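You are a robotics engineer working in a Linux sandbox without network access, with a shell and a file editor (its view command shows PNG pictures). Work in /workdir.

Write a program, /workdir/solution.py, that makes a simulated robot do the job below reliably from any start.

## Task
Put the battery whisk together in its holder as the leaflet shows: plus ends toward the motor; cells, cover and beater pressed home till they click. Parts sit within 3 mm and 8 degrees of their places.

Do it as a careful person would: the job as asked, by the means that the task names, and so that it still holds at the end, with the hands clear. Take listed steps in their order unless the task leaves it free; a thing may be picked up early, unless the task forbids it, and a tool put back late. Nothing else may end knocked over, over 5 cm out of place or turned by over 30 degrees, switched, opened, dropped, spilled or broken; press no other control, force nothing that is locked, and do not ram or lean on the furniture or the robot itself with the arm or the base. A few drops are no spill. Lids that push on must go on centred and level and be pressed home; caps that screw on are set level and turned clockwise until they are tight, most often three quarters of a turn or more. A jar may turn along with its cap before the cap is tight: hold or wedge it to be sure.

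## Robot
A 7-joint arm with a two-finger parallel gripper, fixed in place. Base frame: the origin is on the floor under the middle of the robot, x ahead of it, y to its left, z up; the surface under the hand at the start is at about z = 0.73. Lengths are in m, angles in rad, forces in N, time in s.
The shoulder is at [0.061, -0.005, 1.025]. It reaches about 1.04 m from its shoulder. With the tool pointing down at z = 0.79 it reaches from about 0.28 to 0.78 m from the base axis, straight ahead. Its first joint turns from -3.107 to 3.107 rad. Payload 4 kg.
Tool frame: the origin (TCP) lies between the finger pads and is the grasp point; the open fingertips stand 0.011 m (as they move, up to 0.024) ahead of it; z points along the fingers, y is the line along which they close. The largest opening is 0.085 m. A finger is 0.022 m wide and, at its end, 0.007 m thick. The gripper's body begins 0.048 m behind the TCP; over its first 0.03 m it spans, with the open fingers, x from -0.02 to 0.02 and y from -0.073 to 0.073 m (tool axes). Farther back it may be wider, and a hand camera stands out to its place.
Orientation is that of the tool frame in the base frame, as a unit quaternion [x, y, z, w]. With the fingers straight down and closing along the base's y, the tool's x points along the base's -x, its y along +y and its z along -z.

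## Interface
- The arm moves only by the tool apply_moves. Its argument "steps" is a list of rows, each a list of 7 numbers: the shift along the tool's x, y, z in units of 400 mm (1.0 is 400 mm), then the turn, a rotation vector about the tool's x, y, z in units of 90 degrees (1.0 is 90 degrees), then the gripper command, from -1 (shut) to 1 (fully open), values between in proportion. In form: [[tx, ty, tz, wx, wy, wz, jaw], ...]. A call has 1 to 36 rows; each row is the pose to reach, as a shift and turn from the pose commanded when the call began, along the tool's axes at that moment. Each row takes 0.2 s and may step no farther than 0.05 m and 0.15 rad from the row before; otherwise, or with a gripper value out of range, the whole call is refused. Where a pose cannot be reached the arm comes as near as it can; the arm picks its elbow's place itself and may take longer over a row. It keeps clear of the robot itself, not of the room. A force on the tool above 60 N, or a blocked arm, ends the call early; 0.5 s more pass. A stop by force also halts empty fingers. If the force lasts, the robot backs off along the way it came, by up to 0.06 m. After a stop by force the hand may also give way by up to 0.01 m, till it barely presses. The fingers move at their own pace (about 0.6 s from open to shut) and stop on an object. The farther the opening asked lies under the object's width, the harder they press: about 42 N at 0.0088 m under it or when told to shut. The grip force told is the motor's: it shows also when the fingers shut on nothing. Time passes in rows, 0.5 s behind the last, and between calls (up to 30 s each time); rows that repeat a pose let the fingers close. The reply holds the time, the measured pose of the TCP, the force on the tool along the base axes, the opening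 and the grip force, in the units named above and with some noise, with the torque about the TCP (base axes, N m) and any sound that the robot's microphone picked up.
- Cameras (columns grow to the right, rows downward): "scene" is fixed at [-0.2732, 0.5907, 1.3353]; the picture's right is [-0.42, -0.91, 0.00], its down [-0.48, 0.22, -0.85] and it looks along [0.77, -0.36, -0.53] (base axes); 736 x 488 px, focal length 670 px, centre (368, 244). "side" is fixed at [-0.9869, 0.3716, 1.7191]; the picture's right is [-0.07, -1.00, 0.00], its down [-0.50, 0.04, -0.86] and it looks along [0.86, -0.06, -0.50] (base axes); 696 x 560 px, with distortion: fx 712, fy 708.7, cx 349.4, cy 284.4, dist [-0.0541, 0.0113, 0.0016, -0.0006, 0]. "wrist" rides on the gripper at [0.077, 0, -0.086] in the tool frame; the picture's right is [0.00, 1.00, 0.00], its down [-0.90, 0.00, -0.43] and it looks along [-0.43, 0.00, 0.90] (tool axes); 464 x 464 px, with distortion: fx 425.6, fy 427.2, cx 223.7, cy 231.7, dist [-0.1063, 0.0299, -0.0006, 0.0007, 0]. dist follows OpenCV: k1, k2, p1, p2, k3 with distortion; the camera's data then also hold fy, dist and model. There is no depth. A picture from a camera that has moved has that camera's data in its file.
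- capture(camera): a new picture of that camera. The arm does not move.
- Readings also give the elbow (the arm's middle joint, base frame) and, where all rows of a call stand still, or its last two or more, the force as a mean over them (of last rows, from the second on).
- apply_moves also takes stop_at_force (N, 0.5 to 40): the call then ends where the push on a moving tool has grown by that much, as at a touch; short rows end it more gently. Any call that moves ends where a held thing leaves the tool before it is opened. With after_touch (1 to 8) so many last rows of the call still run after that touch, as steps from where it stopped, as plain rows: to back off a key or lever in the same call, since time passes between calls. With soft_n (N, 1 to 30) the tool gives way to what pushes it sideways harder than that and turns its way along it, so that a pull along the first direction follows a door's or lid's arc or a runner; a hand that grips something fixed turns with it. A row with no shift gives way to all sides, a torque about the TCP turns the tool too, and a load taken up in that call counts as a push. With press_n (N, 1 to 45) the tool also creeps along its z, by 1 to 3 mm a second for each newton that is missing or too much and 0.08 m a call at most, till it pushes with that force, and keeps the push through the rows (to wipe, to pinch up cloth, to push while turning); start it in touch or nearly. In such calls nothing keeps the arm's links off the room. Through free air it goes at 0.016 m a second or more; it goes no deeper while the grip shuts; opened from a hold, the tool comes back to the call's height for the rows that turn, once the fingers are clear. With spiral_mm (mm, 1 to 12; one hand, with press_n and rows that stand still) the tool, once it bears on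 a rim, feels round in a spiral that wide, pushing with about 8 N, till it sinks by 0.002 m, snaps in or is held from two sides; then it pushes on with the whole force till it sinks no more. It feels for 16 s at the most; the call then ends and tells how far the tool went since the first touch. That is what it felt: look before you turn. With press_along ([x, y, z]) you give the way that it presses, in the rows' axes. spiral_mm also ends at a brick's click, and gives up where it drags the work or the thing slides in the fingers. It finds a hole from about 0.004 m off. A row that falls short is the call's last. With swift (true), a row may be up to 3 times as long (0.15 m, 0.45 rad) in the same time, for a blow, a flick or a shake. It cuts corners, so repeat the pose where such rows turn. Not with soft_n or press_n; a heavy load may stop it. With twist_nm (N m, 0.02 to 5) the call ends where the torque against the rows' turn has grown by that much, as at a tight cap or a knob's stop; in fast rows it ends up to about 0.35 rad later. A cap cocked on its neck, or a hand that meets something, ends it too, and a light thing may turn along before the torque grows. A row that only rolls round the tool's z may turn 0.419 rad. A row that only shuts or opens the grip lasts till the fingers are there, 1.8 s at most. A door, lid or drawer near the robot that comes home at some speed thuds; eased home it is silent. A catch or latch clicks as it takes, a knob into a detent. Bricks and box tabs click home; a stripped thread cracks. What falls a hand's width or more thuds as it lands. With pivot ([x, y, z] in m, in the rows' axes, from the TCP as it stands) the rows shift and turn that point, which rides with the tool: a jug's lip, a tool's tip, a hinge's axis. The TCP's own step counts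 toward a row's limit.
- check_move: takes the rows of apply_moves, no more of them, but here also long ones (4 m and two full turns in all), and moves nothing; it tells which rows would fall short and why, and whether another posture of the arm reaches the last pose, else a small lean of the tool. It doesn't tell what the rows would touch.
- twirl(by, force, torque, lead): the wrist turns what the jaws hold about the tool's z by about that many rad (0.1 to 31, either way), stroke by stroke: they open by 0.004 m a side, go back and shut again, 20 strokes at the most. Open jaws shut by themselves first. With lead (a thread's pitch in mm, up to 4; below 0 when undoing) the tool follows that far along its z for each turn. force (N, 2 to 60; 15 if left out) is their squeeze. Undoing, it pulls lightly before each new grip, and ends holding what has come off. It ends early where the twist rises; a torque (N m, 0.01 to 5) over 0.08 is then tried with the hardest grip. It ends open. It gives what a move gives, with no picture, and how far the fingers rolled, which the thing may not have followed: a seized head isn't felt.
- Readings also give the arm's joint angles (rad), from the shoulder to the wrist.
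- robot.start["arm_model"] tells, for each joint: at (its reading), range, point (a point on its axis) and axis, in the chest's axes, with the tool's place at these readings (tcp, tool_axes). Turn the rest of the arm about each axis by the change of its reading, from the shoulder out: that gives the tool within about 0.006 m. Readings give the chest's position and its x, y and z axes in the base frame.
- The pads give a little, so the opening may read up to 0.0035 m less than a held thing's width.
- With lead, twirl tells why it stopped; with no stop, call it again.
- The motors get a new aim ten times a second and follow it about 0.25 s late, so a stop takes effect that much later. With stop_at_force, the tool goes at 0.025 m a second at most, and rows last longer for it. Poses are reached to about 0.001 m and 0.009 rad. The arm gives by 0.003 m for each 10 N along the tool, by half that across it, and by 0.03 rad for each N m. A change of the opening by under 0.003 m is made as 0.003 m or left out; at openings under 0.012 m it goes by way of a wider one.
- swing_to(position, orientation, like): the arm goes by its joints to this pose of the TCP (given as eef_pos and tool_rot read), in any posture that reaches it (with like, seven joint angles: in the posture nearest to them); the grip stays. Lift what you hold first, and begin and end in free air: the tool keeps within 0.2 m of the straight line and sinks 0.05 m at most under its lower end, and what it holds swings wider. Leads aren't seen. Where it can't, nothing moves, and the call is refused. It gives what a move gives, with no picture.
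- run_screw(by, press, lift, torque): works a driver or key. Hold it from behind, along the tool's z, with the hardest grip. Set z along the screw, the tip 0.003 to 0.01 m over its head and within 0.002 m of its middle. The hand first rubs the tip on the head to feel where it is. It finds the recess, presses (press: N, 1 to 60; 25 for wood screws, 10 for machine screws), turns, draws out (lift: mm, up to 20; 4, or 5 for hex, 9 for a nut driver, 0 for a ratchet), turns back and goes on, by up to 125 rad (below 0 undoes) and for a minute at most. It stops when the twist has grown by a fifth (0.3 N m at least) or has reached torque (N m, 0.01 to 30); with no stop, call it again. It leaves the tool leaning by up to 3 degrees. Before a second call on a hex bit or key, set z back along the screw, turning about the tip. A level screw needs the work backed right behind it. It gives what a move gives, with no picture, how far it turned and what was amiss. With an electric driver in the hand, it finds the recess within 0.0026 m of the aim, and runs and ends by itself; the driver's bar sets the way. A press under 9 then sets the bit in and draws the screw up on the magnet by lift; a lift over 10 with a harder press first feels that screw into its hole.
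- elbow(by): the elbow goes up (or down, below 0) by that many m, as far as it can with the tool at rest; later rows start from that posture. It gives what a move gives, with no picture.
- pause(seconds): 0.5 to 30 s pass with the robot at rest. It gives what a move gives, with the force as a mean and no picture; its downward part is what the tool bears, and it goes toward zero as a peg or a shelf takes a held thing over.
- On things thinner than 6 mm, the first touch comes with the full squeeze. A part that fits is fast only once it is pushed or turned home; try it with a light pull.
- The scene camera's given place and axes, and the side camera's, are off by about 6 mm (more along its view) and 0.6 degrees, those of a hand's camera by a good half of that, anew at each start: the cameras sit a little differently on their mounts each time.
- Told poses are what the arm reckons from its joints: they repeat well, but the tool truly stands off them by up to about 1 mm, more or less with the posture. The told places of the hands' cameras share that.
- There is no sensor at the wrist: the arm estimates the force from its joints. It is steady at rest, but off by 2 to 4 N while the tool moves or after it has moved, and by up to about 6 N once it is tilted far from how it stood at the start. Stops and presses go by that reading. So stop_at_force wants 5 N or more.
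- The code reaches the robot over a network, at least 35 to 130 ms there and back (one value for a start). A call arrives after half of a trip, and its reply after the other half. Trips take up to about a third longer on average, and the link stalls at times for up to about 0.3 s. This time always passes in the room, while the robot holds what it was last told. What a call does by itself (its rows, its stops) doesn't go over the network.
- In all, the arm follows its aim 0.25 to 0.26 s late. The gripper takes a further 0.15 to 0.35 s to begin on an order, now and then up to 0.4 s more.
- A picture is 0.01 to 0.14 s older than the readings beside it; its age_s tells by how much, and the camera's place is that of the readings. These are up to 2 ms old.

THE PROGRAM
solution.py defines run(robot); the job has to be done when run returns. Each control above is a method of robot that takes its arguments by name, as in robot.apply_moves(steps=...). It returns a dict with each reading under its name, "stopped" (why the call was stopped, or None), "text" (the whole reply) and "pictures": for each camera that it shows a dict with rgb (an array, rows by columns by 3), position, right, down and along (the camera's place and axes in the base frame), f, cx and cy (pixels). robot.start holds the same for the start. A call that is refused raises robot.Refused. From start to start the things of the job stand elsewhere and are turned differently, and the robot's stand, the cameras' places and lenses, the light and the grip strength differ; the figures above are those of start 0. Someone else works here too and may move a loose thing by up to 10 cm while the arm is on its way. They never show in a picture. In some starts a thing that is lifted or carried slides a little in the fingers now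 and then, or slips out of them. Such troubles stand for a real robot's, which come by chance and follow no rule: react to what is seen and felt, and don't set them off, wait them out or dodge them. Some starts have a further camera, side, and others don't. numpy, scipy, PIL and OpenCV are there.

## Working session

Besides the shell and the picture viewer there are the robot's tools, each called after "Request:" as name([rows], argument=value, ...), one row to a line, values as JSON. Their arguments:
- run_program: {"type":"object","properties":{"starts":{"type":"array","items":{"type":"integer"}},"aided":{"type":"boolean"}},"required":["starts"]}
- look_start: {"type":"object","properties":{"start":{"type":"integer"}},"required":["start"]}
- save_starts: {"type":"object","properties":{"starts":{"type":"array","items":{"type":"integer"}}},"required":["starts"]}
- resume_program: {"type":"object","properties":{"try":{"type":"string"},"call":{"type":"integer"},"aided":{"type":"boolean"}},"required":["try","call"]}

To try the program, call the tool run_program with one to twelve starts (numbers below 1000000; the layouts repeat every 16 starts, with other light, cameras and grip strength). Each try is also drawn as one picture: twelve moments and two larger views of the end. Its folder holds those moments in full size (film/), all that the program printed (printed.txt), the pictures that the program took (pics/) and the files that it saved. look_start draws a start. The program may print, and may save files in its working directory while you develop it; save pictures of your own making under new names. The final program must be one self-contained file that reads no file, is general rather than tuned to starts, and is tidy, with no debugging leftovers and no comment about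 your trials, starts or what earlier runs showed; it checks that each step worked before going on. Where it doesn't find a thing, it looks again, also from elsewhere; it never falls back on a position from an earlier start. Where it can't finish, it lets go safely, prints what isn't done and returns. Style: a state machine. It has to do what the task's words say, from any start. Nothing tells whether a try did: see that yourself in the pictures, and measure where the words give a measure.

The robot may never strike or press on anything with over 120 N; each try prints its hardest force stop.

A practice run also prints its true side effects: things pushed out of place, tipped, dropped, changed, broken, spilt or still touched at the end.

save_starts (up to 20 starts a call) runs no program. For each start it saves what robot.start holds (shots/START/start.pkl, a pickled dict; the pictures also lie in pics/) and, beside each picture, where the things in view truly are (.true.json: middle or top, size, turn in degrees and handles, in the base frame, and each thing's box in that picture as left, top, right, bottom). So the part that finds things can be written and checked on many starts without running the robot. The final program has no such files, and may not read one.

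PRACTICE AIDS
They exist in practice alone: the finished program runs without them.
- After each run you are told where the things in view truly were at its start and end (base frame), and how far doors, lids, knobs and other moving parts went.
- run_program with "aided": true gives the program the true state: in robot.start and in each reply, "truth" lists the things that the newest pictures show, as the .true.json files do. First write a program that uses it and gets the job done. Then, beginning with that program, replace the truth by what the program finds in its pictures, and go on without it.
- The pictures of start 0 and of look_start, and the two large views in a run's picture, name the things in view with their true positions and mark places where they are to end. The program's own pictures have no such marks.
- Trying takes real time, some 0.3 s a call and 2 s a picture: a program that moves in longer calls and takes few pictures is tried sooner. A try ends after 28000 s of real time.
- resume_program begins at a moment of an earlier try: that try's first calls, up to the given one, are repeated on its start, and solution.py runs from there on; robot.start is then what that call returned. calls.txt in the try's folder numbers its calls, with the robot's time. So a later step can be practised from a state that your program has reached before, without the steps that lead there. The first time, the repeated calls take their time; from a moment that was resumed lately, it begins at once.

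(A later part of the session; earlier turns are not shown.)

```bash
cd /workdir && cat src/a1_geom.py src/a2_paint.py src/b_models.py
```

```text
import contextlib
import enum
import functools
import itertools
import math
from collections import namedtuple

import cv2
import numpy as np
from scipy.ndimage import gaussian_filter1d
from scipy.optimize import minimize
from scipy.spatial import ConvexHull
from scipy.spatial.transform import Rotation

MM = 0.001
DEG = math.pi / 180
EX, EY, EZ = np.eye(3)


# ---------------------------------------------------------------- rigid poses

def turn(vector):
    return cv2.Rodrigues(np.asarray(vector, float))[0]


def turn_vector(rotation):
    return Rotation.from_matrix(rotation).as_rotvec()


def pose(place=(0, 0, 0), rotation=np.eye(3)):
    out = np.eye(4)
    out[:3, :3], out[:3, 3] = rotation, place
    return out


def spin(vector):
    return pose(rotation=turn(vector))


def inverse(t):
    return pose(-t[:3, :3].T @ t[:3, 3], t[:3, :3].T)


def carry(t, points):
    return np.asarray(points, float) @ t[:3, :3].T + t[:3, 3]


def shifted(t, by):
    return pose(t[:3, 3] + by, t[:3, :3])


def nudged(t, step):
    """The pose shifted by step[:3] and turned about its own origin by step[3:], in outer axes."""
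    return pose(t[:3, 3] + step[:3], turn(step[3:6]) @ t[:3, :3])


def apart(a, b):
    """The step that nudges pose b onto pose a."""
    return np.concatenate([a[:3, 3] - b[:3, 3], turn_vector(a[:3, :3] @ b[:3, :3].T)])


def unit(v):
    return v / np.maximum(np.linalg.norm(v, axis=-1, keepdims=True), 1e-12)


def wrap(angle):
    return (angle + math.pi) % (2 * math.pi) - math.pi


def heading(v):
    return math.atan2(v[1], v[0])


def bearing(angle):
    return np.array([math.cos(angle), math.sin(angle), 0.0])


def between(a, b):
    """The shortest turn vector that takes direction a to direction b."""
    axis = np.cross(a, b)
    sine = np.linalg.norm(axis)
    return (axis / sine if sine > 1e-9 else EX) * math.atan2(sine, np.dot(a, b))


def pointing_down(yaw, lean=(0, 0, 0)):
    x = bearing(yaw)
    return turn(lean) @ np.column_stack([x, np.cross(-EZ, x), -EZ])


def yaw_and_lean(rotation):
    lean = between(-EZ, rotation[:, 2])
    return heading(turn(-lean) @ rotation[:, 0]), lean


# --------------------------------------------------------------------- shapes

class Solid:
    """A convex solid, given by its corners in mm."""

    def __init__(self, corners, paint, outlined=True):
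        self.corners = np.asarray(corners, float) * MM
        self.paint, self.outlined = paint, outlined
        hull = ConvexHull(self.corners)
        self.triangles, self.normals = self.corners[hull.simplices], hull.equations[:, :3]
        keep = np.unique(np.round(hull.equations, 6) + 0.0, axis=0, return_index=True)[1]
        self.planes = hull.equations[keep]
        self.edges = []
        for i, neighbours in enumerate(hull.neighbors):
            for k, j in enumerate(neighbours):
                if i < j and self.normals[i] @ self.normals[j] < 0.9999:
                    a, b = np.delete(self.triangles[i], k, axis=0)
                    self.edges.append((a, b, self.normals[i], self.normals[j]))

    def depth(self, points):
        """How far the points lie outside (below zero: inside)."""
        return (points @ self.planes[:, :3].T + self.planes[:, 3]).max(-1)


def box(xs, ys, zs, paint, outlined=True):
    return Solid([(x, y, z) for x in xs for y in ys for z in zs], paint, outlined)


def lathe(axis, profile, paint, centre=(0, 0, 0), outlined=True, sides=24):
    """A round solid about the given axis; profile lists (place along it, radius)."""
    angles = np.arange(sides) * 2 * math.pi / sides
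    corners = [np.roll([s, r * math.cos(a), r * math.sin(a)], axis) + centre for s, r in profile for a in angles]
    return Solid(corners, paint, outlined)


class Shape:
    """Convex solids, with sample points along their edges and on their faces."""

    def __init__(self, solids, spacing=1.5 * MM):
        self.solids = solids
        self.corners = np.vstack([s.corners for s in solids])
        self.planes = np.vstack([s.planes for s in solids])
        self.firsts = np.cumsum([0] + [len(s.planes) for s in solids[:-1]])
        rows = []
        for solid in solids:
            for a, b, n1, n2 in solid.edges if solid.outlined else ():
                count = max(1, round(np.linalg.norm(b - a) / spacing))
                points = a + np.outer((np.arange(count) + 0.5) / count, b - a)
                for other in solids:
                    if other is not solid and other.paint == solid.paint:
                        for m, n in ((n1, n2), (n2, n1)):
                            points = points[other.depth(points + 4e-5 * m - 2e-5 * n) > 0]
                rows += [np.concatenate([p, unit(b - a), n1, n2, [np.linalg.norm(b - a) / count]]) for p in points]
        rows = np.array(rows).reshape(-1, 13)
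        self.points, self.tangents, self.n1, self.n2 = (rows[:, k:k + 3] for k in (0, 3, 6, 9))
        self.lengths = rows[:, 12]
        self.creased = (self.n1 * self.n2).sum(1) < math.cos(32 * DEG)
        self.radius = np.linalg.norm(np.ptp(self.corners, axis=0)) / 2
        self.extent = np.linalg.norm(self.corners, axis=1).max()

    def skin(self):
        """Points strewn evenly over the open faces, in mixed order, with their normals and paints."""
        triangles = np.vstack([s.triangles for s in self.solids])
        normals = np.vstack([s.normals for s in self.solids])
        paints = np.concatenate([[PAINTS.index(s.paint)] * len(s.normals) for s in self.solids])
        a, b, c = triangles.transpose(1, 0, 2)
        areas = np.cumsum(np.linalg.norm(np.cross(b - a, c - a), axis=1))
        k = np.arange(2000)
        face = np.searchsorted(areas, k * 0.6180340 % 1 * areas[-1])
        s, t = np.sqrt(k * 0.7548777 % 1)[:, None], (k * 0.5698403 % 1)[:, None]
        points = a[face] * (1 - s) + s * (b[face] * (1 - t) + c[face] * t)
        bare = np.all([self.depth(points + d * MM * normals[face]) > 0 for d in (0.2, 2, 5)], axis=0)
        return points[bare], normals[face][bare], paints[face][bare]

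    def stances(self):
        """The rotations in which the shape can lie on a table; the upright one comes first."""
        hull = ConvexHull(self.corners)
        ups = [EZ]
        for plane in hull.equations:
            foot = -plane[3] * plane[:3]
            if (hull.equations[:, :3] @ foot + hull.equations[:, 3]).max() < 0.1 * MM:
                ups += [-plane[:3]] if (np.array(ups) @ -plane[:3]).max() < math.cos(20 * DEG) else []
        return np.array([turn(between(up, EZ)) for up in ups])

    def depth(self, points):
        heights = points @ self.planes[:, :3].T + self.planes[:, 3]
        return np.maximum.reduceat(heights, self.firsts, axis=-1).min(-1)

    def hides(self, points, eye, swell=-5e-5):
        """Whether the shape stands between each point and the eye."""
        height = points @ self.planes[:, :3].T + self.planes[:, 3] - swell
        slope = (eye - points) @ self.planes[:, :3].T
        t = -height / np.where(np.abs(slope) < 1e-12, 1e-12, slope)
        enter = np.maximum.reduceat(np.where(slope < 0, t, 0), self.firsts, axis=1)
        leave = np.minimum.reduceat(np.where(slope >= 0, t, 1), self.firsts, axis=1)
        return (np.maximum(enter, 0) < np.minimum(leave, 1)).any(1)

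    def outline(self, eye):
        """Indices of the edge points that show from the eye."""
        ray = eye - self.points
        front1, front2 = (ray * self.n1).sum(1) > 0, (ray * self.n2).sum(1) > 0
        index = np.nonzero(np.where(self.creased, front1 | front2, front1 != front2))[0]
        return index[~self.hides(self.points[index], eye)]


# -------------------------------------------------------------------- colours
# A colour is told against the table's as (light, yellow, red), on a log scale.
# Each paint is a mixture; a row holds a share, a middle and a spread.

MIXTURES = {
    'wood': [(.6, -.05, 0, 0, .11, .045, .014), (.25, -.45, 0, 0, .28, .06, .018),
             (.12, .15, -.14, .01, .12, .07, .014), (.03, .55, -.3, .02, .2, .06, .02)],
    'brown': [(.5, -.17, .04, .047, .11, .05, .014), (.5, -.55, .11, .052, .35, .07, .018)],
    'red': [(.5, -.7, .22, .75, .25, .09, .11), (.25, -1.5, .28, .8, .45, .14, .2), (.25, -.5, 0, .45, .35, .13, .15)],
    'grey': [(.6, -.5, -.44, 0, .22, .05, .02), (.4, -1.1, -.33, .02, .45, .11, .035)],
    'brass': [(.5, -.7, .43, .01, .22, .11, .035), (.3, -1, .75, .01, .4, .22, .04), (.12, -.1, .33, 0, .35, .14, .03),
              (.08, -1.4, .55, .5, .35, .2, .3)],
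    'white': [(.6, .13, -.38, .02, .17, .06, .02), (.3, -.4, -.28, .01, .27, .12, .02), (.1, 0, -.28, .12, .3, .08, .1)],
    'steel': [(.3, -.42, -.17, .01, .18, .11, .018), (.45, -.33, -.43, .01, .22, .05, .018),
              (.25, .35, -.37, .02, .25, .05, .02)],
    'black': [(.55, -1.1, -.38, .02, .27, .07, .025), (.35, -1.25, -.13, .01, .33, .12, .03),
              (.1, -2, -.15, .15, .4, .16, .2)],
    'hole': [(.7, -2.1, -.15, .1, .35, .14, .15), (.3, -1.6, 0, .3, .4, .18, .2)],
    'blue': [(.5, -.75, -.87, -.01, .25, .17, .04), (.3, -.15, -.58, .01, .25, .1, .025),
             (.2, -1, -.55, .01, .25, .14, .03)],
    'wire': [(.6, -.4, -.18, .01, .28, .12, .02), (.4, -.05, -.33, .02, .3, .07, .02)],
    'paper': [(.8, .12, -.32, .015, .13, .04, .016), (.2, -.3, -.28, .03, .3, .09, .04)],
    'hand': [(.7, -1.35, -.27, .01, .3, .13, .04), (.3, -.8, -.28, .02, .45, .13, .025)],
}
PAINTS = list(MIXTURES)
OPPONENTS = np.array([[1 / 3, 0.5, 1], [1 / 3, 0.5, -1], [1 / 3, -1, 0]], np.float32)
PALE_WOOD = np.array([4.9, 0.37, 0.06])


def log_colours(rgb):
    return np.log(cv2.GaussianBlur(rgb.astype(np.float32), (0, 0), 0.8) + 10) @ OPPONENTS


def table_colour(colours, guess, widths):
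    """The commonest colour near the guess, found with ever narrower windows."""
    colours = colours.reshape(-1, 3)
    for width in widths:
        weights = np.exp(-0.5 * (((colours - guess) / (width * np.array([0.2, 0.05, 0.015]))) ** 2).sum(1))
        guess = (weights @ colours + 20 * guess) / (weights.sum() + 20)
    return guess


def paint_likeness(colours):
    """For each paint, the log likelihood of each pixel's colour, in tenths."""
    light, yellow, red = cv2.split(colours.astype(np.float32))
    red = red - 0.24 * yellow + 0.18 * np.minimum(yellow, 0) ** 2
    return np.array([np.int8(10 * np.log(0.05 + sum(
        share / (15.7 * s1 * s2 * s3) * np.exp(-0.5 * np.minimum(
            ((light - m1) / s1) ** 2 + ((yellow - m2) / s2) ** 2 + ((red - m3) / s3) ** 2, 60))
        for share, m1, m2, m3, s1, s2, s3 in mixture))) for mixture in MIXTURES.values()])


# ------------------------------------------------------- the hand and the kit
# Sizes are in mm. The holder's frame lies in the middle of the shell's floor,
# x toward the motor and z up. A seated part's frame is parallel to it.

FLOOR = 26 * MM
FULL_GAP = 85 * MM
PAD_HALF = 11 * MM
TIP_SLACK = 1.3 * MM  # a fingertip bears only this far inside its outline
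CAMERA_MOUNT = pose([0.077, 0, -0.086], turn(EY * -25.47 * DEG) @ turn(EZ * 90 * DEG))


def tip_length(gap):
    """How far the fingertips stand ahead of the TCP at this opening."""
    return (math.sqrt(57.49 ** 2 - (gap / MM / 2 - 5.7) ** 2) - 32.9) * MM


def pad_solids(gap, chamfer=(0, 0)):
    tip, half = tip_length(gap) / MM, gap / MM / 2
    rim = [(11, tip - 37.5), (11, tip - chamfer[1]), (11 - chamfer[0], tip)]
    return [Solid([(sx * x, sy * y, z) for x, z in rim for sx in (-1, 1) for y in (half, half + 6.6)], 'hand')
            for sy in (-1, 1)]


def linkage_solids(gap):
    tip, half = tip_length(gap) / MM, gap / MM / 2
    back = [(6, 8), (10, 8), (12.5, 12), (16, 30), (26, 55), (2, 55)]
    knuckle = [(half + 3, tip - 42), (half + 24, tip - 42), (half / 2 + 52, tip - 72), (half * 0.3 + 60, -85),
               (half * 0.3, -85)]
    return [solid for s in (-1, 1) for solid in (
        Solid([(x, s * (half + y), tip - d) for x in (-9, 9) for y, d in back], 'hand'),
        Solid([(x, s * y, z) for x in (-20, 20) for y, z in knuckle], 'hand'))]


def wrist_solids():
    camera = np.array([(x, y, z) for x in (-15, 15) for y in (-15, 15) for z in (-28, 0)])
    return [lathe(2, [(-75, 30), (-85, 38), (-140, 45), (-360, 55)], 'hand', sides=10),
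            Solid(carry(CAMERA_MOUNT, camera * MM) / MM, 'hand'),
            box((-58, -38), (-19, 19), (-135, -90), 'hand'),
            box((40, 85), (-50, 50), (-175, -140), 'hand')]


def holder_solids():
    solids = [box((-81.2, 81.2), (-10.9, 10.9), (-3, 0), 'red'),
              box((34.4, 35.2), (-4, 4), (0, 10.8), 'brass', False),
              box((-96, -81.7), (-29.8, 29.8), (-26, 4.5), 'grey'),
              box((81.7, 89.4), (-29.8, 29.8), (-26, 0.5), 'grey'),
              box((-118, 111), (-12, 12), (-26, -22), 'grey', False)]
    for xs, top in (((-81.2, -77.2), 6.5), ((35.2, 37.3), 6.5), ((50.15, 52.25), 6.5), ((78.2, 81.2), 5.5)):
        solids.append(box(xs, (-10.9, 10.9), (0, top), 'red'))
    for s in (-1, 1):
        solids += [box((-81.2, 81.2), (s * 10.9, s * 13.9), (-3, 6.5), 'red'),
                   box((-73.55, -71.5), (s * 5, s * 10.9), (0, 6.5), 'red'),
                   box((-81.7, 81.7), (s * 14.3, s * 29.8), (-26, 1.7), 'grey')]
        solids += [box((x - 2.8, x + 2.8), (s * 7.45, s * 10.9), (0, 6.5), 'red') for x in (-57.8, -25.3, -6.9, 25.6)]
    for x in (-42.6, 8.3):
        marks = [((-10, 10), (3.35, 4.3)), ((-10, 10), (-4.3, -3.35)), ((10.15, 11.15), (-3, 3)),
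                 ((-11.15, -10.15), (-3, 3)), ((-17.95, -13.25), (-0.85, 0.85)), ((13, 20.4), (0.2, 3)),
                 ((15.3, 18.1), (-2.1, 5.3))]
        solids += [box(np.add(xs, x), ys, (0, 0.1), 'white') for xs, ys in marks]
    return solids


def motor_solids():
    angles = np.radians([a + b for a in (0, 180) for b in np.linspace(-48.6, 48.6, 7)])
    section = [(10 * math.cos(a), 10 * math.sin(a)) for a in angles]
    return [Solid([(x, y, z) for x in (-12.5, -7.5) for y, z in section], 'white'),
            Solid([(x, y, z) for x in (-7.5, 12.5) for y, z in section], 'steel'),
            lathe(0, [(12.5, 1.2), (31.5, 1.2)], 'wire', sides=12)]


def cover_solids():
    return [box((-81, 81), (-14, 14), (5.5, 8), 'red'),
            box((-81, 81), (11, 14), (-8, 5.5), 'red'), box((-81, 81), (-14, -11), (-8, 5.5), 'red'),
            box((-81, -78), (-11, 11), (-8, 5.5), 'red'), box((78, 81), (-11, 11), (-2, 5.5), 'red'),
            lathe(2, [(5.45, 4.75), (8.05, 4.75)], 'hole', (43.7, 0, 0))]


def beater_solids():
    ring = [(12 * math.cos(a), 12 * math.sin(a)) for a in np.radians(np.arange(0, 361, 45))]
    coil = [Solid([(x, k * y, k * z) for x in (96.5, 100) for k in (0.62, 0.98) for y, z in pair], 'wire', False)
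            for pair in zip(ring, ring[1:])]
    return [lathe(0, [(-12, 5.75), (12, 5.75), (17.5, 1.5)], 'black'),
            lathe(0, [(17.5, 0.9), (98, 0.9)], 'wire', sides=12)] + coil


def board_solids():
    posts = [(x - 3, x + 3, 10.5) for x in (-106, -74, -31, 0, 31, 74, 106)] + [(39, 51, 14), (-51, -39, 14)]
    return [box((-130, 130), (-30, 30), (0, 8), 'brown')] + [
        box((a, b), (s * 5, s * 12), (8, top), 'brown', False) for a, b, top in posts for s in (-1, 1)]


def rest_solids():
    return [box((-48.5, 48.5), (-15, 15), (0, 5), 'brown')] + [
        box((s * 31, s * 40), ys, (5, top), 'brown', False)
        for s in (-1, 1) for ys, top in (((-12.5, -6), 22), ((-6, 6), 16), ((6, 12.5), 22))]


@functools.lru_cache(64)
def finger_shape(gap):
    return Shape(pad_solids(gap, (3.6, 2.3)) + linkage_solids(gap), 5 * MM)


@functools.lru_cache(8)
def pad_shape(gap):
    return Shape(pad_solids(gap, (3.6, 2.3)), 1.5 * MM)


HOLDER = Shape(holder_solids(), 2 * MM)
BOARD = Shape(board_solids(), 5 * MM)
REST = Shape(rest_solids(), 3 * MM)
LEAFLET = Shape([Solid([(x, y + d, z) for x in (-210, 210) for y, z in ((0, 0), (193, 265)) for d in (0, 3)], 'paper')],
                15 * MM)
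CONTACT = Shape([box((-1.5, 1.5), (-9.5, 9.5), (-8, 8), 'brass'),
                 lathe(0, [(1.5, 4.3), (6.5, 3.1)], 'wire', (0, 0, -0.45))], 1.2 * MM)
SWITCH = Shape([box((-6, 6), (-10, 10), (-7, 7), 'black'), lathe(2, [(7, 4), (13.5, 4), (16.5, 3)], 'white')])
MOTOR = Shape(motor_solids())
CELL = Shape([lathe(0, [(-25, 7), (10.6, 7)], 'blue'), lathe(0, [(10.6, 7), (23, 7)], 'white'),
              lathe(0, [(23, 2.4), (25, 2.4)], 'wire', sides=12)])
COVER = Shape(cover_solids(), 3 * MM)
BEATER = Shape(beater_solids())
```

```bash
cd /workdir && cat src/c1_view.py src/c2_find.py src/c3_calib.py
```

```text
# ------------------------------------------------------------------- pictures

def camera_pose(picture):
    u, _, v = np.linalg.svd(np.column_stack([picture['right'], picture['down'], picture['along']]))
    return pose(picture['position'], u @ v)


def sample(image, pixels, smooth=cv2.INTER_LINEAR):
    """The image's values at the pixels; zero outside it."""
    flat = np.nan_to_num(pixels).reshape(-1, 2).astype(np.float32)
    block = np.zeros((len(flat) // 1024 + 1, 1024, 2), np.float32)
    block.reshape(-1, 2)[:len(flat)] = flat
    values = cv2.remap(image, block, None, smooth).reshape(-1, *image.shape[2:])
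    return values[:len(flat)].reshape(pixels.shape[:-1] + image.shape[2:])


def square(size):
    return np.ones((size, size), np.uint8)


class View:
    """A picture, freed of its lens's distortion, with its camera's pose."""

    def __init__(self, picture, mount, gap):
        self.focal = np.array([picture['f'], picture.get('fy', picture['f'])])
        self.centre = np.array([picture['cx'], picture['cy']])
        self.size = np.array(picture['rgb'].shape[1::-1])
        lens = np.array([[self.focal[0], 0, self.centre[0]], [0, self.focal[1], self.centre[1]], [0, 0, 1]])
        maps = cv2.initUndistortRectifyMap(lens, np.array(picture.get('dist', [0] * 5), float), None, lens,
                                           tuple(self.size), cv2.CV_32FC1)
        self.rgb = cv2.remap(picture['rgb'], *maps, cv2.INTER_CUBIC, borderMode=cv2.BORDER_REPLICATE)
        self.tool = camera_pose(picture) @ inverse(CAMERA_MOUNT)
        self.camera, self.gap = self.tool @ mount, gap
        colours = log_colours(self.rgb)
        wood = table_colour(colours[::4, ::4], PALE_WOOD, (4, 3, 2, 1.5, 1, 1, 1))
        self.likeness = paint_likeness(colours - wood)

    @property
    def eye(self):
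        return self.camera[:3, 3]

    def project(self, points):
        """Pixels and nearness (one over the depth)."""
        local = (points - self.eye) @ self.camera[:3, :3]
        near = 1 / np.maximum(local[..., 2], 1e-3)
        return local[..., :2] * near[..., None] * self.focal + self.centre, near

    def rays(self, pixels):
        """The steps, per unit of depth, along which the pixels look."""
        flat = (pixels - self.centre) / self.focal
        return np.concatenate([flat, np.ones_like(flat[..., :1])], -1) @ self.camera[:3, :3].T

    def shows(self, pixels, border=0):
        return ((pixels >= border) & (pixels <= self.size - 1 - border)).all(-1)

    def may_show(self, shape, places):
        pixels, near = self.project(places)
        return self.shows(pixels, -shape.extent * self.focal[0] * near[..., None]) & (near < 50)

    def render(self, items):
        """Nearness and paint of each pixel, for (shape, pose) pairs; bare wood elsewhere."""
        near = np.zeros(self.size[::-1], np.float32)
        paint = np.zeros(self.size[::-1], np.uint8)
        for shape, at in items:
            local = inverse(self.camera) @ at
            for solid in shape.solids:
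                corners = self.project(carry(at, solid.corners))[0]
                low = np.maximum(np.floor(corners.min(0)), 0).astype(int)
                high = np.minimum(np.ceil(corners.max(0)) + 1, self.size).astype(int)
                if (high <= low).any():
                    continue
                normals = solid.planes[:, :3] @ local[:3, :3].T
                outside = solid.planes[:, 3] - normals @ local[:3, 3]
                a, b, c = (-normals / (outside[:, None] + 1e-9)).T.astype(np.float32)[..., None, None]
                x, y = (np.float32((np.arange(low[k], high[k]) - self.centre[k]) / self.focal[k]) for k in (0, 1))
                planes = a * x + (b * y[:, None] + c)
                enter, leave = planes[outside > 0].min(0, initial=1e3), planes[outside <= 0].max(0, initial=0)
                window = np.s_[low[1]:high[1], low[0]:high[0]]
                hit = (enter > leave) & (enter > near[window])
                near[window][hit], paint[window][hit] = enter[hit], PAINTS.index(solid.paint)
        return near, paint

    def fingers(self):
        return [(finger_shape(round(self.gap, 4)), self.tool)]

    def edges(self, shape, at, reach, blocked=None):
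        """Finds the picture's edges near the shape's: their points, pixels, normals and weights."""
        index = shape.outline(carry(inverse(at), self.eye))
        points = carry(at, shape.points[index])
        pixels, near = self.project(points)
        keep = self.shows(pixels, reach + 4)
        if blocked is not None:
            keep &= sample(blocked, pixels, cv2.INTER_NEAREST) < near * 1.01
        index, points, pixels = index[keep], points[keep], pixels[keep]
        along = (self.project(points + shape.tangents[index] @ at[:3, :3].T * MM)[0] - pixels)
        length = np.linalg.norm(along, axis=1) * shape.lengths[index] / MM
        along = unit(along)
        normals = along[:, ::-1] * [-1, 1]
        steps = np.arange(-reach - 3, reach + 3.01, 0.5)
        lines = pixels[:, None] + steps[:, None] * normals[:, None]
        image = cv2.transform(np.float32(self.rgb), OPPONENTS.T)
        profile = sum(sample(image, lines + k * along[:, None], cv2.INTER_CUBIC) for k in (-1.5, 0, 1.5)) / 3
        slope = 2 * np.linalg.norm(gaussian_filter1d(profile, 1.4, axis=1, order=1), axis=-1)
        before, middle, after = slope[:, :-2], slope[:, 1:-1], slope[:, 2:]
        peaks = (middle > before) & (middle >= after) & (np.abs(steps[1:-1]) <= reach)
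        merit = peaks * np.sqrt(middle) * np.exp(-(steps[1:-1] / reach) ** 2)
        pick = np.arange(len(index)), merit.argmax(1)
        a, b, c = before[pick], middle[pick], after[pick]
        offsets = steps[1:-1][pick[1]] + np.clip(0.25 * (a - c) / np.minimum(a - 2 * b + c, -1e-6), -0.5, 0.5)
        strength = (merit[pick] > 0) * np.clip((b - 1.5) / 6, 0, 1)
        return Edges(shape.points[index], pixels + offsets[:, None] * normals, normals, strength,
                     np.minimum(length / 4, 1))


Edges = namedtuple('Edges', 'points pixels normals strength share')


def misfit(view, edges, at):
    """How far the shape's edges lie from the picture's, in pixels."""
    return ((view.project(carry(at, edges.points))[0] - edges.pixels) * edges.normals).sum(1)


def solve(misses, weights, spread, start, soft):
    """The step that makes misses(step) small, outliers aside; start + step is held near zero by spread."""
    step = np.zeros(len(spread))
    base = misses(step)
    slopes = np.column_stack([(misses(nudge) - base) / 1e-5 for nudge in np.eye(len(spread)) * 1e-5])
    for _ in range(8):
        weighted = slopes.T * weights / (1 + ((base + slopes @ step) / soft) ** 2)
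        step = -np.linalg.solve(weighted @ slopes + np.diag(spread ** -2.0), weighted @ base + start / spread ** 2)
    return step


def fit_edges(shape, at, sights, spread, reaches=(4, 3, 2, 1.5), axes=np.eye(3)):
    """Refines a pose on (view, blocked) pairs. spread is its leeway along and about the given axes."""
    frame, moved = np.kron(np.eye(2), axes), np.zeros(6)
    for reach in reaches:
        found = [(view, view.edges(shape, at, reach, blocked)) for view, blocked in sights]
        step = solve(lambda s: np.concatenate([misfit(v, e, nudged(at, frame @ s)) for v, e in found]),
                     np.concatenate([e.strength * e.share for _, e in found]), np.array(spread), moved, reach / 4)
        at, moved = nudged(at, frame @ step), moved + step
    return at


def edge_agreement(shape, at, sights):
    """The share of the shape's edges that show where they should in the (view, blocked) pairs."""
    found = [(view, view.edges(shape, at, 1.5, blocked)) for view, blocked in sights]
    hits = sum((e.share * e.strength) @ np.exp(-(misfit(view, e, at) / 0.8) ** 2) for view, e in found)
    return hits / (sum(e.share.sum() for _, e in found) + 3)


def blocker(view, items):
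    """For each pixel, the nearness of the things that might hide an edge there."""
    return cv2.dilate(view.render(items)[0], square(5))


# ------------------------------------------------------------- finding things

RANDOM = np.random.default_rng(1)
STRAY = -20
SQUASH = np.int8(100 * np.tanh(np.arange(256).astype(np.int8) / 30))


def disc(size):
    return cv2.getStructuringElement(cv2.MORPH_ELLIPSE, (int(size) | 1,) * 2)


def bare_wood(view, table):
    """Points round the well-lit bare table in the view."""
    wood = cv2.morphologyEx(np.uint8(view.likeness[0] > 42), cv2.MORPH_OPEN, disc(17))
    contours = cv2.findContours(wood, cv2.RETR_EXTERNAL, cv2.CHAIN_APPROX_SIMPLE)[0]
    rays = view.rays(np.vstack([np.zeros((0, 2))] + [c[:, 0] for c in contours if cv2.contourArea(c) > 2500]))
    rays = rays[rays[:, 2] < -0.3]
    return view.eye + rays * (table - view.eye[2]) / rays[:, 2:]


class Sight:
    """A view set against the known things: where does a paint fit better than what should be there?"""

    def __init__(self, view, items, table, outline):
        self.view, self.table = view, table
        self.near, paint = view.render(items + view.fingers())
        base = np.max([np.where(cv2.dilate(np.uint8(paint == k), square(4)), view.likeness[k], np.int8(-30))
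                       for k in np.unique(paint)], axis=0)
        self.void = cv2.dilate(np.uint8(np.isin(paint, (PAINTS.index('paper'), PAINTS.index('hand')))), square(7)) > 0
        if outline is not None:
            rays = view.rays(np.dstack(np.meshgrid(*map(np.arange, view.size)))[::4, ::4])
            ground = view.eye[:2] + rays[..., :2] * (table - view.eye[2]) / np.minimum(rays[..., 2:], -1e-3)
            beyond = np.uint8((ground @ outline[:, :2].T + outline[:, 2]).max(-1) > -2 * MM)
            self.void |= (cv2.resize(beyond, tuple(view.size)) > 0) & (self.near == 0)
        self.strange = cv2.morphologyEx(np.uint8((base < STRAY) & ~self.void), cv2.MORPH_OPEN, square(3)) > 0
        self.gain = SQUASH[(view.likeness - np.maximum(base, view.likeness.max(0) - 40)).view(np.uint8)] * ~self.void

    def pair(self):
        """The view, with the nearness of what might hide an edge."""
        return self.view, cv2.dilate(self.near, square(5))

    def rate(self, shape, rotations, places, count):
        """How well the shape's colours agree, in many poses at once; about one where all of them do."""
        view, score = self.view, np.zeros(len(places))
        index = np.nonzero(view.may_show(shape, places))[0]
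        points, normals, paints = (np.ascontiguousarray(a[:count].T) for a in shape.skin)
        rotations = np.float32(view.camera[:3, :3].T @ rotations[index])
        local = rotations @ np.float32(points) + np.float32((places[index] - view.eye) @ view.camera[:3, :3])[..., None]
        near = 1 / np.maximum(local[:, 2], 0.01)
        x, y = (np.int32(local[:, k] * near * float(view.focal[k]) + float(view.centre[k] + 0.5)) for k in (0, 1))
        width, height = view.size.tolist()
        cell = (y * width + x).clip(0, width * height - 1)
        facing = np.maximum(-(rotations @ np.float32(normals) * local).sum(1) * near, 0)
        facing *= (x >= 0) & (x < width) & (y >= 0) & (y < height) & (near * 1.01 > self.near.take(cell))
        score[index] = (facing * self.gain.take(cell + np.int32(paints) * width * height)).mean(1) / 25
        return score

    def leads(self, paint, around):
        """Pixels that may show the paint, within around = (point, radius), and how strongly."""
        strength = cv2.GaussianBlur(self.gain[PAINTS.index(paint)] * np.float32(0.01), (0, 0), 1.5)
        y, x = np.nonzero(strength > 0.15)
        pixels = np.column_stack([x, y])
        eye, rays = self.view.eye, self.view.rays(pixels)
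        off = np.linalg.norm(eye + rays * (around[0][2] - eye[2]) / np.minimum(rays[:, 2:], -1e-3) - around[0], axis=1)
        return pixels, np.float64(strength[y, x]) ** 2 * (off < around[1])

    def guesses(self, shape, paint, stances, pixels):
        """Random resting poses of the shape that put the paint at the pixels."""
        count = len(pixels)
        stance = RANDOM.integers(len(stances), size=count) * (RANDOM.random(count) > 0.3)
        rotations = Rotation.from_rotvec(np.outer(RANDOM.random(count) * 2 * math.pi, EZ)).as_matrix() @ stances[stance]
        points = shape.skin[0][shape.skin[2] == PAINTS.index(paint)]
        arms = (rotations @ points[RANDOM.integers(len(points), size=count), :, None])[..., 0]
        eye, rays, near = self.view.eye, self.view.rays(pixels), self.near[pixels[:, 1], pixels[:, 0]]
        ground = np.where((near > 0) & (RANDOM.random(count) < 0.6) & (len(stances) > 1),
                          eye[2] + rays[:, 2] / (near + 1e-9), self.table)
        height = ground - (stances[:, 2] @ shape.corners.T).min(1)[stance] + arms[:, 2]
        return rotations, eye + rays * ((height - eye[2]) / rays[:, 2])[:, None] - arms

    def tally(self, shape, at):
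        """Summed gain and count of the shape's pixels, for each paint; last, stray pixels and all round it."""
        sums = np.zeros((2, len(PAINTS) + 1))
        if self.view.may_show(shape, at[:3, 3]):
            near, paint = self.view.render([(shape, at)])
            y, x = np.nonzero((near * 1.01 > self.near) & (near > 0) & ~self.void)
            outside = cv2.distanceTransform(np.uint8(near == 0), cv2.DIST_L2, 3)
            band = (outside > 2) & (outside < 2 + 4 * MM * self.view.focal[0] * near.max()) & ~self.void
            sums[:, :-1] = [np.bincount(paint[y, x], w, len(PAINTS)) for w in (self.gain[paint[y, x], y, x] / 100, None)]
            sums[:, -1] = (self.strange | (self.gain[sums[1].argmax()] > 50))[band].sum(), band.sum()
        return sums


def agreement(shape, at, sights, detail=0.0):
    """Near one where the shape's colours show in its place and end at its outline.

    With detail, that share of the verdict goes to each paint alike, however little of it shows.
    """
    gains, counts = sum(sight.tally(shape, at) for sight in sights)
    whole = gains[:-1].sum() / (counts[:-1].sum() + 40)
    each = (gains / (counts + 40))[np.unique(shape.skin[2])].mean()
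    return (1 - detail) * whole + detail * each - gains[-1] / (counts[-1] + 40)


def likelihood(shape, at, sights):
    """Colours and edges in one figure: about two where the shape shows clearly."""
    return agreement(shape, at, sights, 0.4) + 2 * edge_agreement(shape, at, [sight.pair for sight in sights])


def distinct(shape, rotations, places, scores, count):
    """Indices of the best poses that differ from each other."""
    left, keep = np.argsort(-scores), []
    while len(left) and len(keep) < count:
        keep.append(left[0])
        close = np.linalg.norm(places[left] - places[keep[-1]], axis=1) < 6 * MM + shape.radius / 4
        alike = (rotations[left] * rotations[keep[-1]]).sum((1, 2)) > 1 + 2 * math.cos(35 * DEG)
        left = left[~(close & alike)]
    return np.array(keep)


def evolve(shape, sights, rotations, places, leeway, stages, axes=np.eye(3)):
    """Improves poses by random trials. leeway scales the steps along and about the given axes."""
    def rate(rotations, places, count):
        return sum(sight.rate(shape, rotations, places, count) for sight in sights)

    scores = rate(rotations, places, 100)
    for families, brood, step, count in stages:
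        keep = distinct(shape, rotations, places, scores, families)
        steps = RANDOM.normal(size=(len(keep), brood, 6)) * RANDOM.uniform(0.3, 1.2, (len(keep), brood, 1))
        steps = (steps * leeway * step * MM * (np.arange(brood) > 0)[:, None]) @ np.kron(np.eye(2), axes).T
        turns = Rotation.from_rotvec(steps[..., 3:].reshape(-1, 3) * 1.3 / shape.radius).as_matrix()
        rotations = turns @ np.repeat(rotations[keep], brood, axis=0)
        places = (places[keep, None] + steps[..., :3]).reshape(-1, 3)
        scores = rate(rotations, places, count)
        best = scores.reshape(-1, brood).argmax(1) + brood * np.arange(len(keep))
        rotations, places, scores = rotations[best], places[best], scores[best]
    return [(scores[k], pose(places[k], rotations[k])) for k in distinct(shape, rotations, places, scores, 12)]


def polish(shape, sights, at, leeway, step, axes=np.eye(3)):
    """The pose nearby in which the shape's colours agree best, tried in steps of so many mm and less."""
    stages = [(1, 150, step * k, 600) for k in (1, 0.7, 0.5, 0.3, 0.2, 0.1)]
    return evolve(shape, sights, at[None, :3, :3], at[None, :3, 3], leeway, stages, axes)[0][1]


def cover_most(shape, sights, at):
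    """The pose, slid on the table, in which a big shape covers the most pixels of its paint."""
    def slid(step):
        return at @ pose([*step[:2], 0], turn(EZ * step[2] / shape.radius))

    start = np.vstack([np.zeros(3), np.diag([30, -8, 8]) * MM])
    return slid(minimize(lambda step: -sum(sight.tally(shape, slid(step))[0, :-1].sum() for sight in sights), start[0],
                         method='Nelder-Mead', options=dict(initial_simplex=start, maxfev=45)).x)


def hunt(shape, paint, stances, sights, around, leeway):
    """Likely poses of the shape in the sights, with their scores, the best first."""
    leads = [sight.leads(paint, around) for sight in sights]
    total = sum(strength.sum() for _, strength in leads)
    if total < 1:
        return []
    guesses = [sight.guesses(shape, paint, stances, RANDOM.choice(
        pixels, math.ceil(4000 * strength.sum() / total), p=strength / strength.sum()))
        for sight, (pixels, strength) in zip(sights, leads) if strength.sum() > 0]
    wide = max(3, shape.radius / MM / 7)
    stages = [(60, 30, wide, 150), (40, 30, wide / 1.5, 200), (24, 40, wide / 2, 300), (16, 40, wide / 3, 400),
              (12, 40, 1, 500), (12, 40, 0.6, 700)]
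    return evolve(shape, sights, *map(np.concatenate, zip(*guesses)), leeway, stages)


# ---------------------------------------------------------------- calibration

def rough_mount(views):
    """The camera's place on the hand, from where the finger pads show in the mean of the pictures."""
    view = views[0]
    pads = pad_shape(view.gap)
    index = pads.outline(CAMERA_MOUNT[:3, 3])
    mean = cv2.GaussianBlur(np.mean([np.log(v.rgb.mean(2) + 20) for v in views], 0), (0, 0), 1.5)
    slope = np.dstack(np.gradient(mean)[::-1]).astype(np.float32)
    points, tangents = carry(inverse(CAMERA_MOUNT), pads.points[index]), pads.tangents[index] @ CAMERA_MOUNT[:3, :3]
    along = unit(tangents[:, :2] * points[:, 2:] - points[:, :2] * tangents[:, 2:])
    steps = np.arange(-12, 12.1, 0.6) * MM
    shifts = np.stack(np.meshgrid(steps, steps, steps[::3]), -1).reshape(-1, 3)
    seen = points - shifts[:, None]
    across = (sample(slope, seen[..., :2] / seen[..., 2:] * view.focal + view.centre) * along[:, ::-1] * [-1, 1]).sum(2)
    return CAMERA_MOUNT @ pose(shifts[np.sqrt(np.abs(across)).sum(1).argmax()])


def fit_mount(views, holder, mount):
    """Fits the holder's pose and the camera's mount together; also tells how well the edges then agree."""
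    def use(at):
        for view in views:
            view.camera = view.tool @ at

    def misses(step):
        use(nudged(mount, step[6:]))
        return np.concatenate([m for v, (shell, pads) in zip(views, found)
                               for m in (misfit(v, shell, nudged(holder, step[:6])), misfit(v, pads, v.tool))])

    spread, moved = np.array([10 * MM] * 3 + [0.02, 0.02, 0.1] + [10 * MM] * 3 + [0.01] * 3), np.zeros(12)
    for reach in (6, 5, 4, 3, 2, 1.5, 1.5):
        use(mount)
        found = [(v.edges(HOLDER, holder, reach, blocker(v, v.fingers())), v.edges(pad_shape(v.gap), v.tool, reach))
                 for v in views]
        weights = np.concatenate([k * e.strength * e.share for pair in found for k, e in zip((1, 2), pair)])
        step = solve(misses, weights, spread, moved, reach / 4)
        agreement = weights @ (np.abs(misses(step)) < 0.7) / sum(e.share.sum() for pair in found for e in pair)
        holder, mount, moved = nudged(holder, step[:6]), nudged(mount, step[6:]), moved + step
    use(mount)
    return holder, mount, agreement


def calibrate(views, holder, mount):
    """Like fit_mount, from a pose that may be off along the shell, whose many ribs look alike."""
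    holder, mount, _ = fit_mount(views, holder, mount)
    pairs = [(view, blocker(view, view.fingers())) for view in views]
    shifts = [holder @ pose(EX * step * MM) for step in np.arange(-15, 15.1, 0.75)]
    return fit_mount(views, max(shifts, key=lambda at: edge_agreement(HOLDER, at, pairs)), mount)
```

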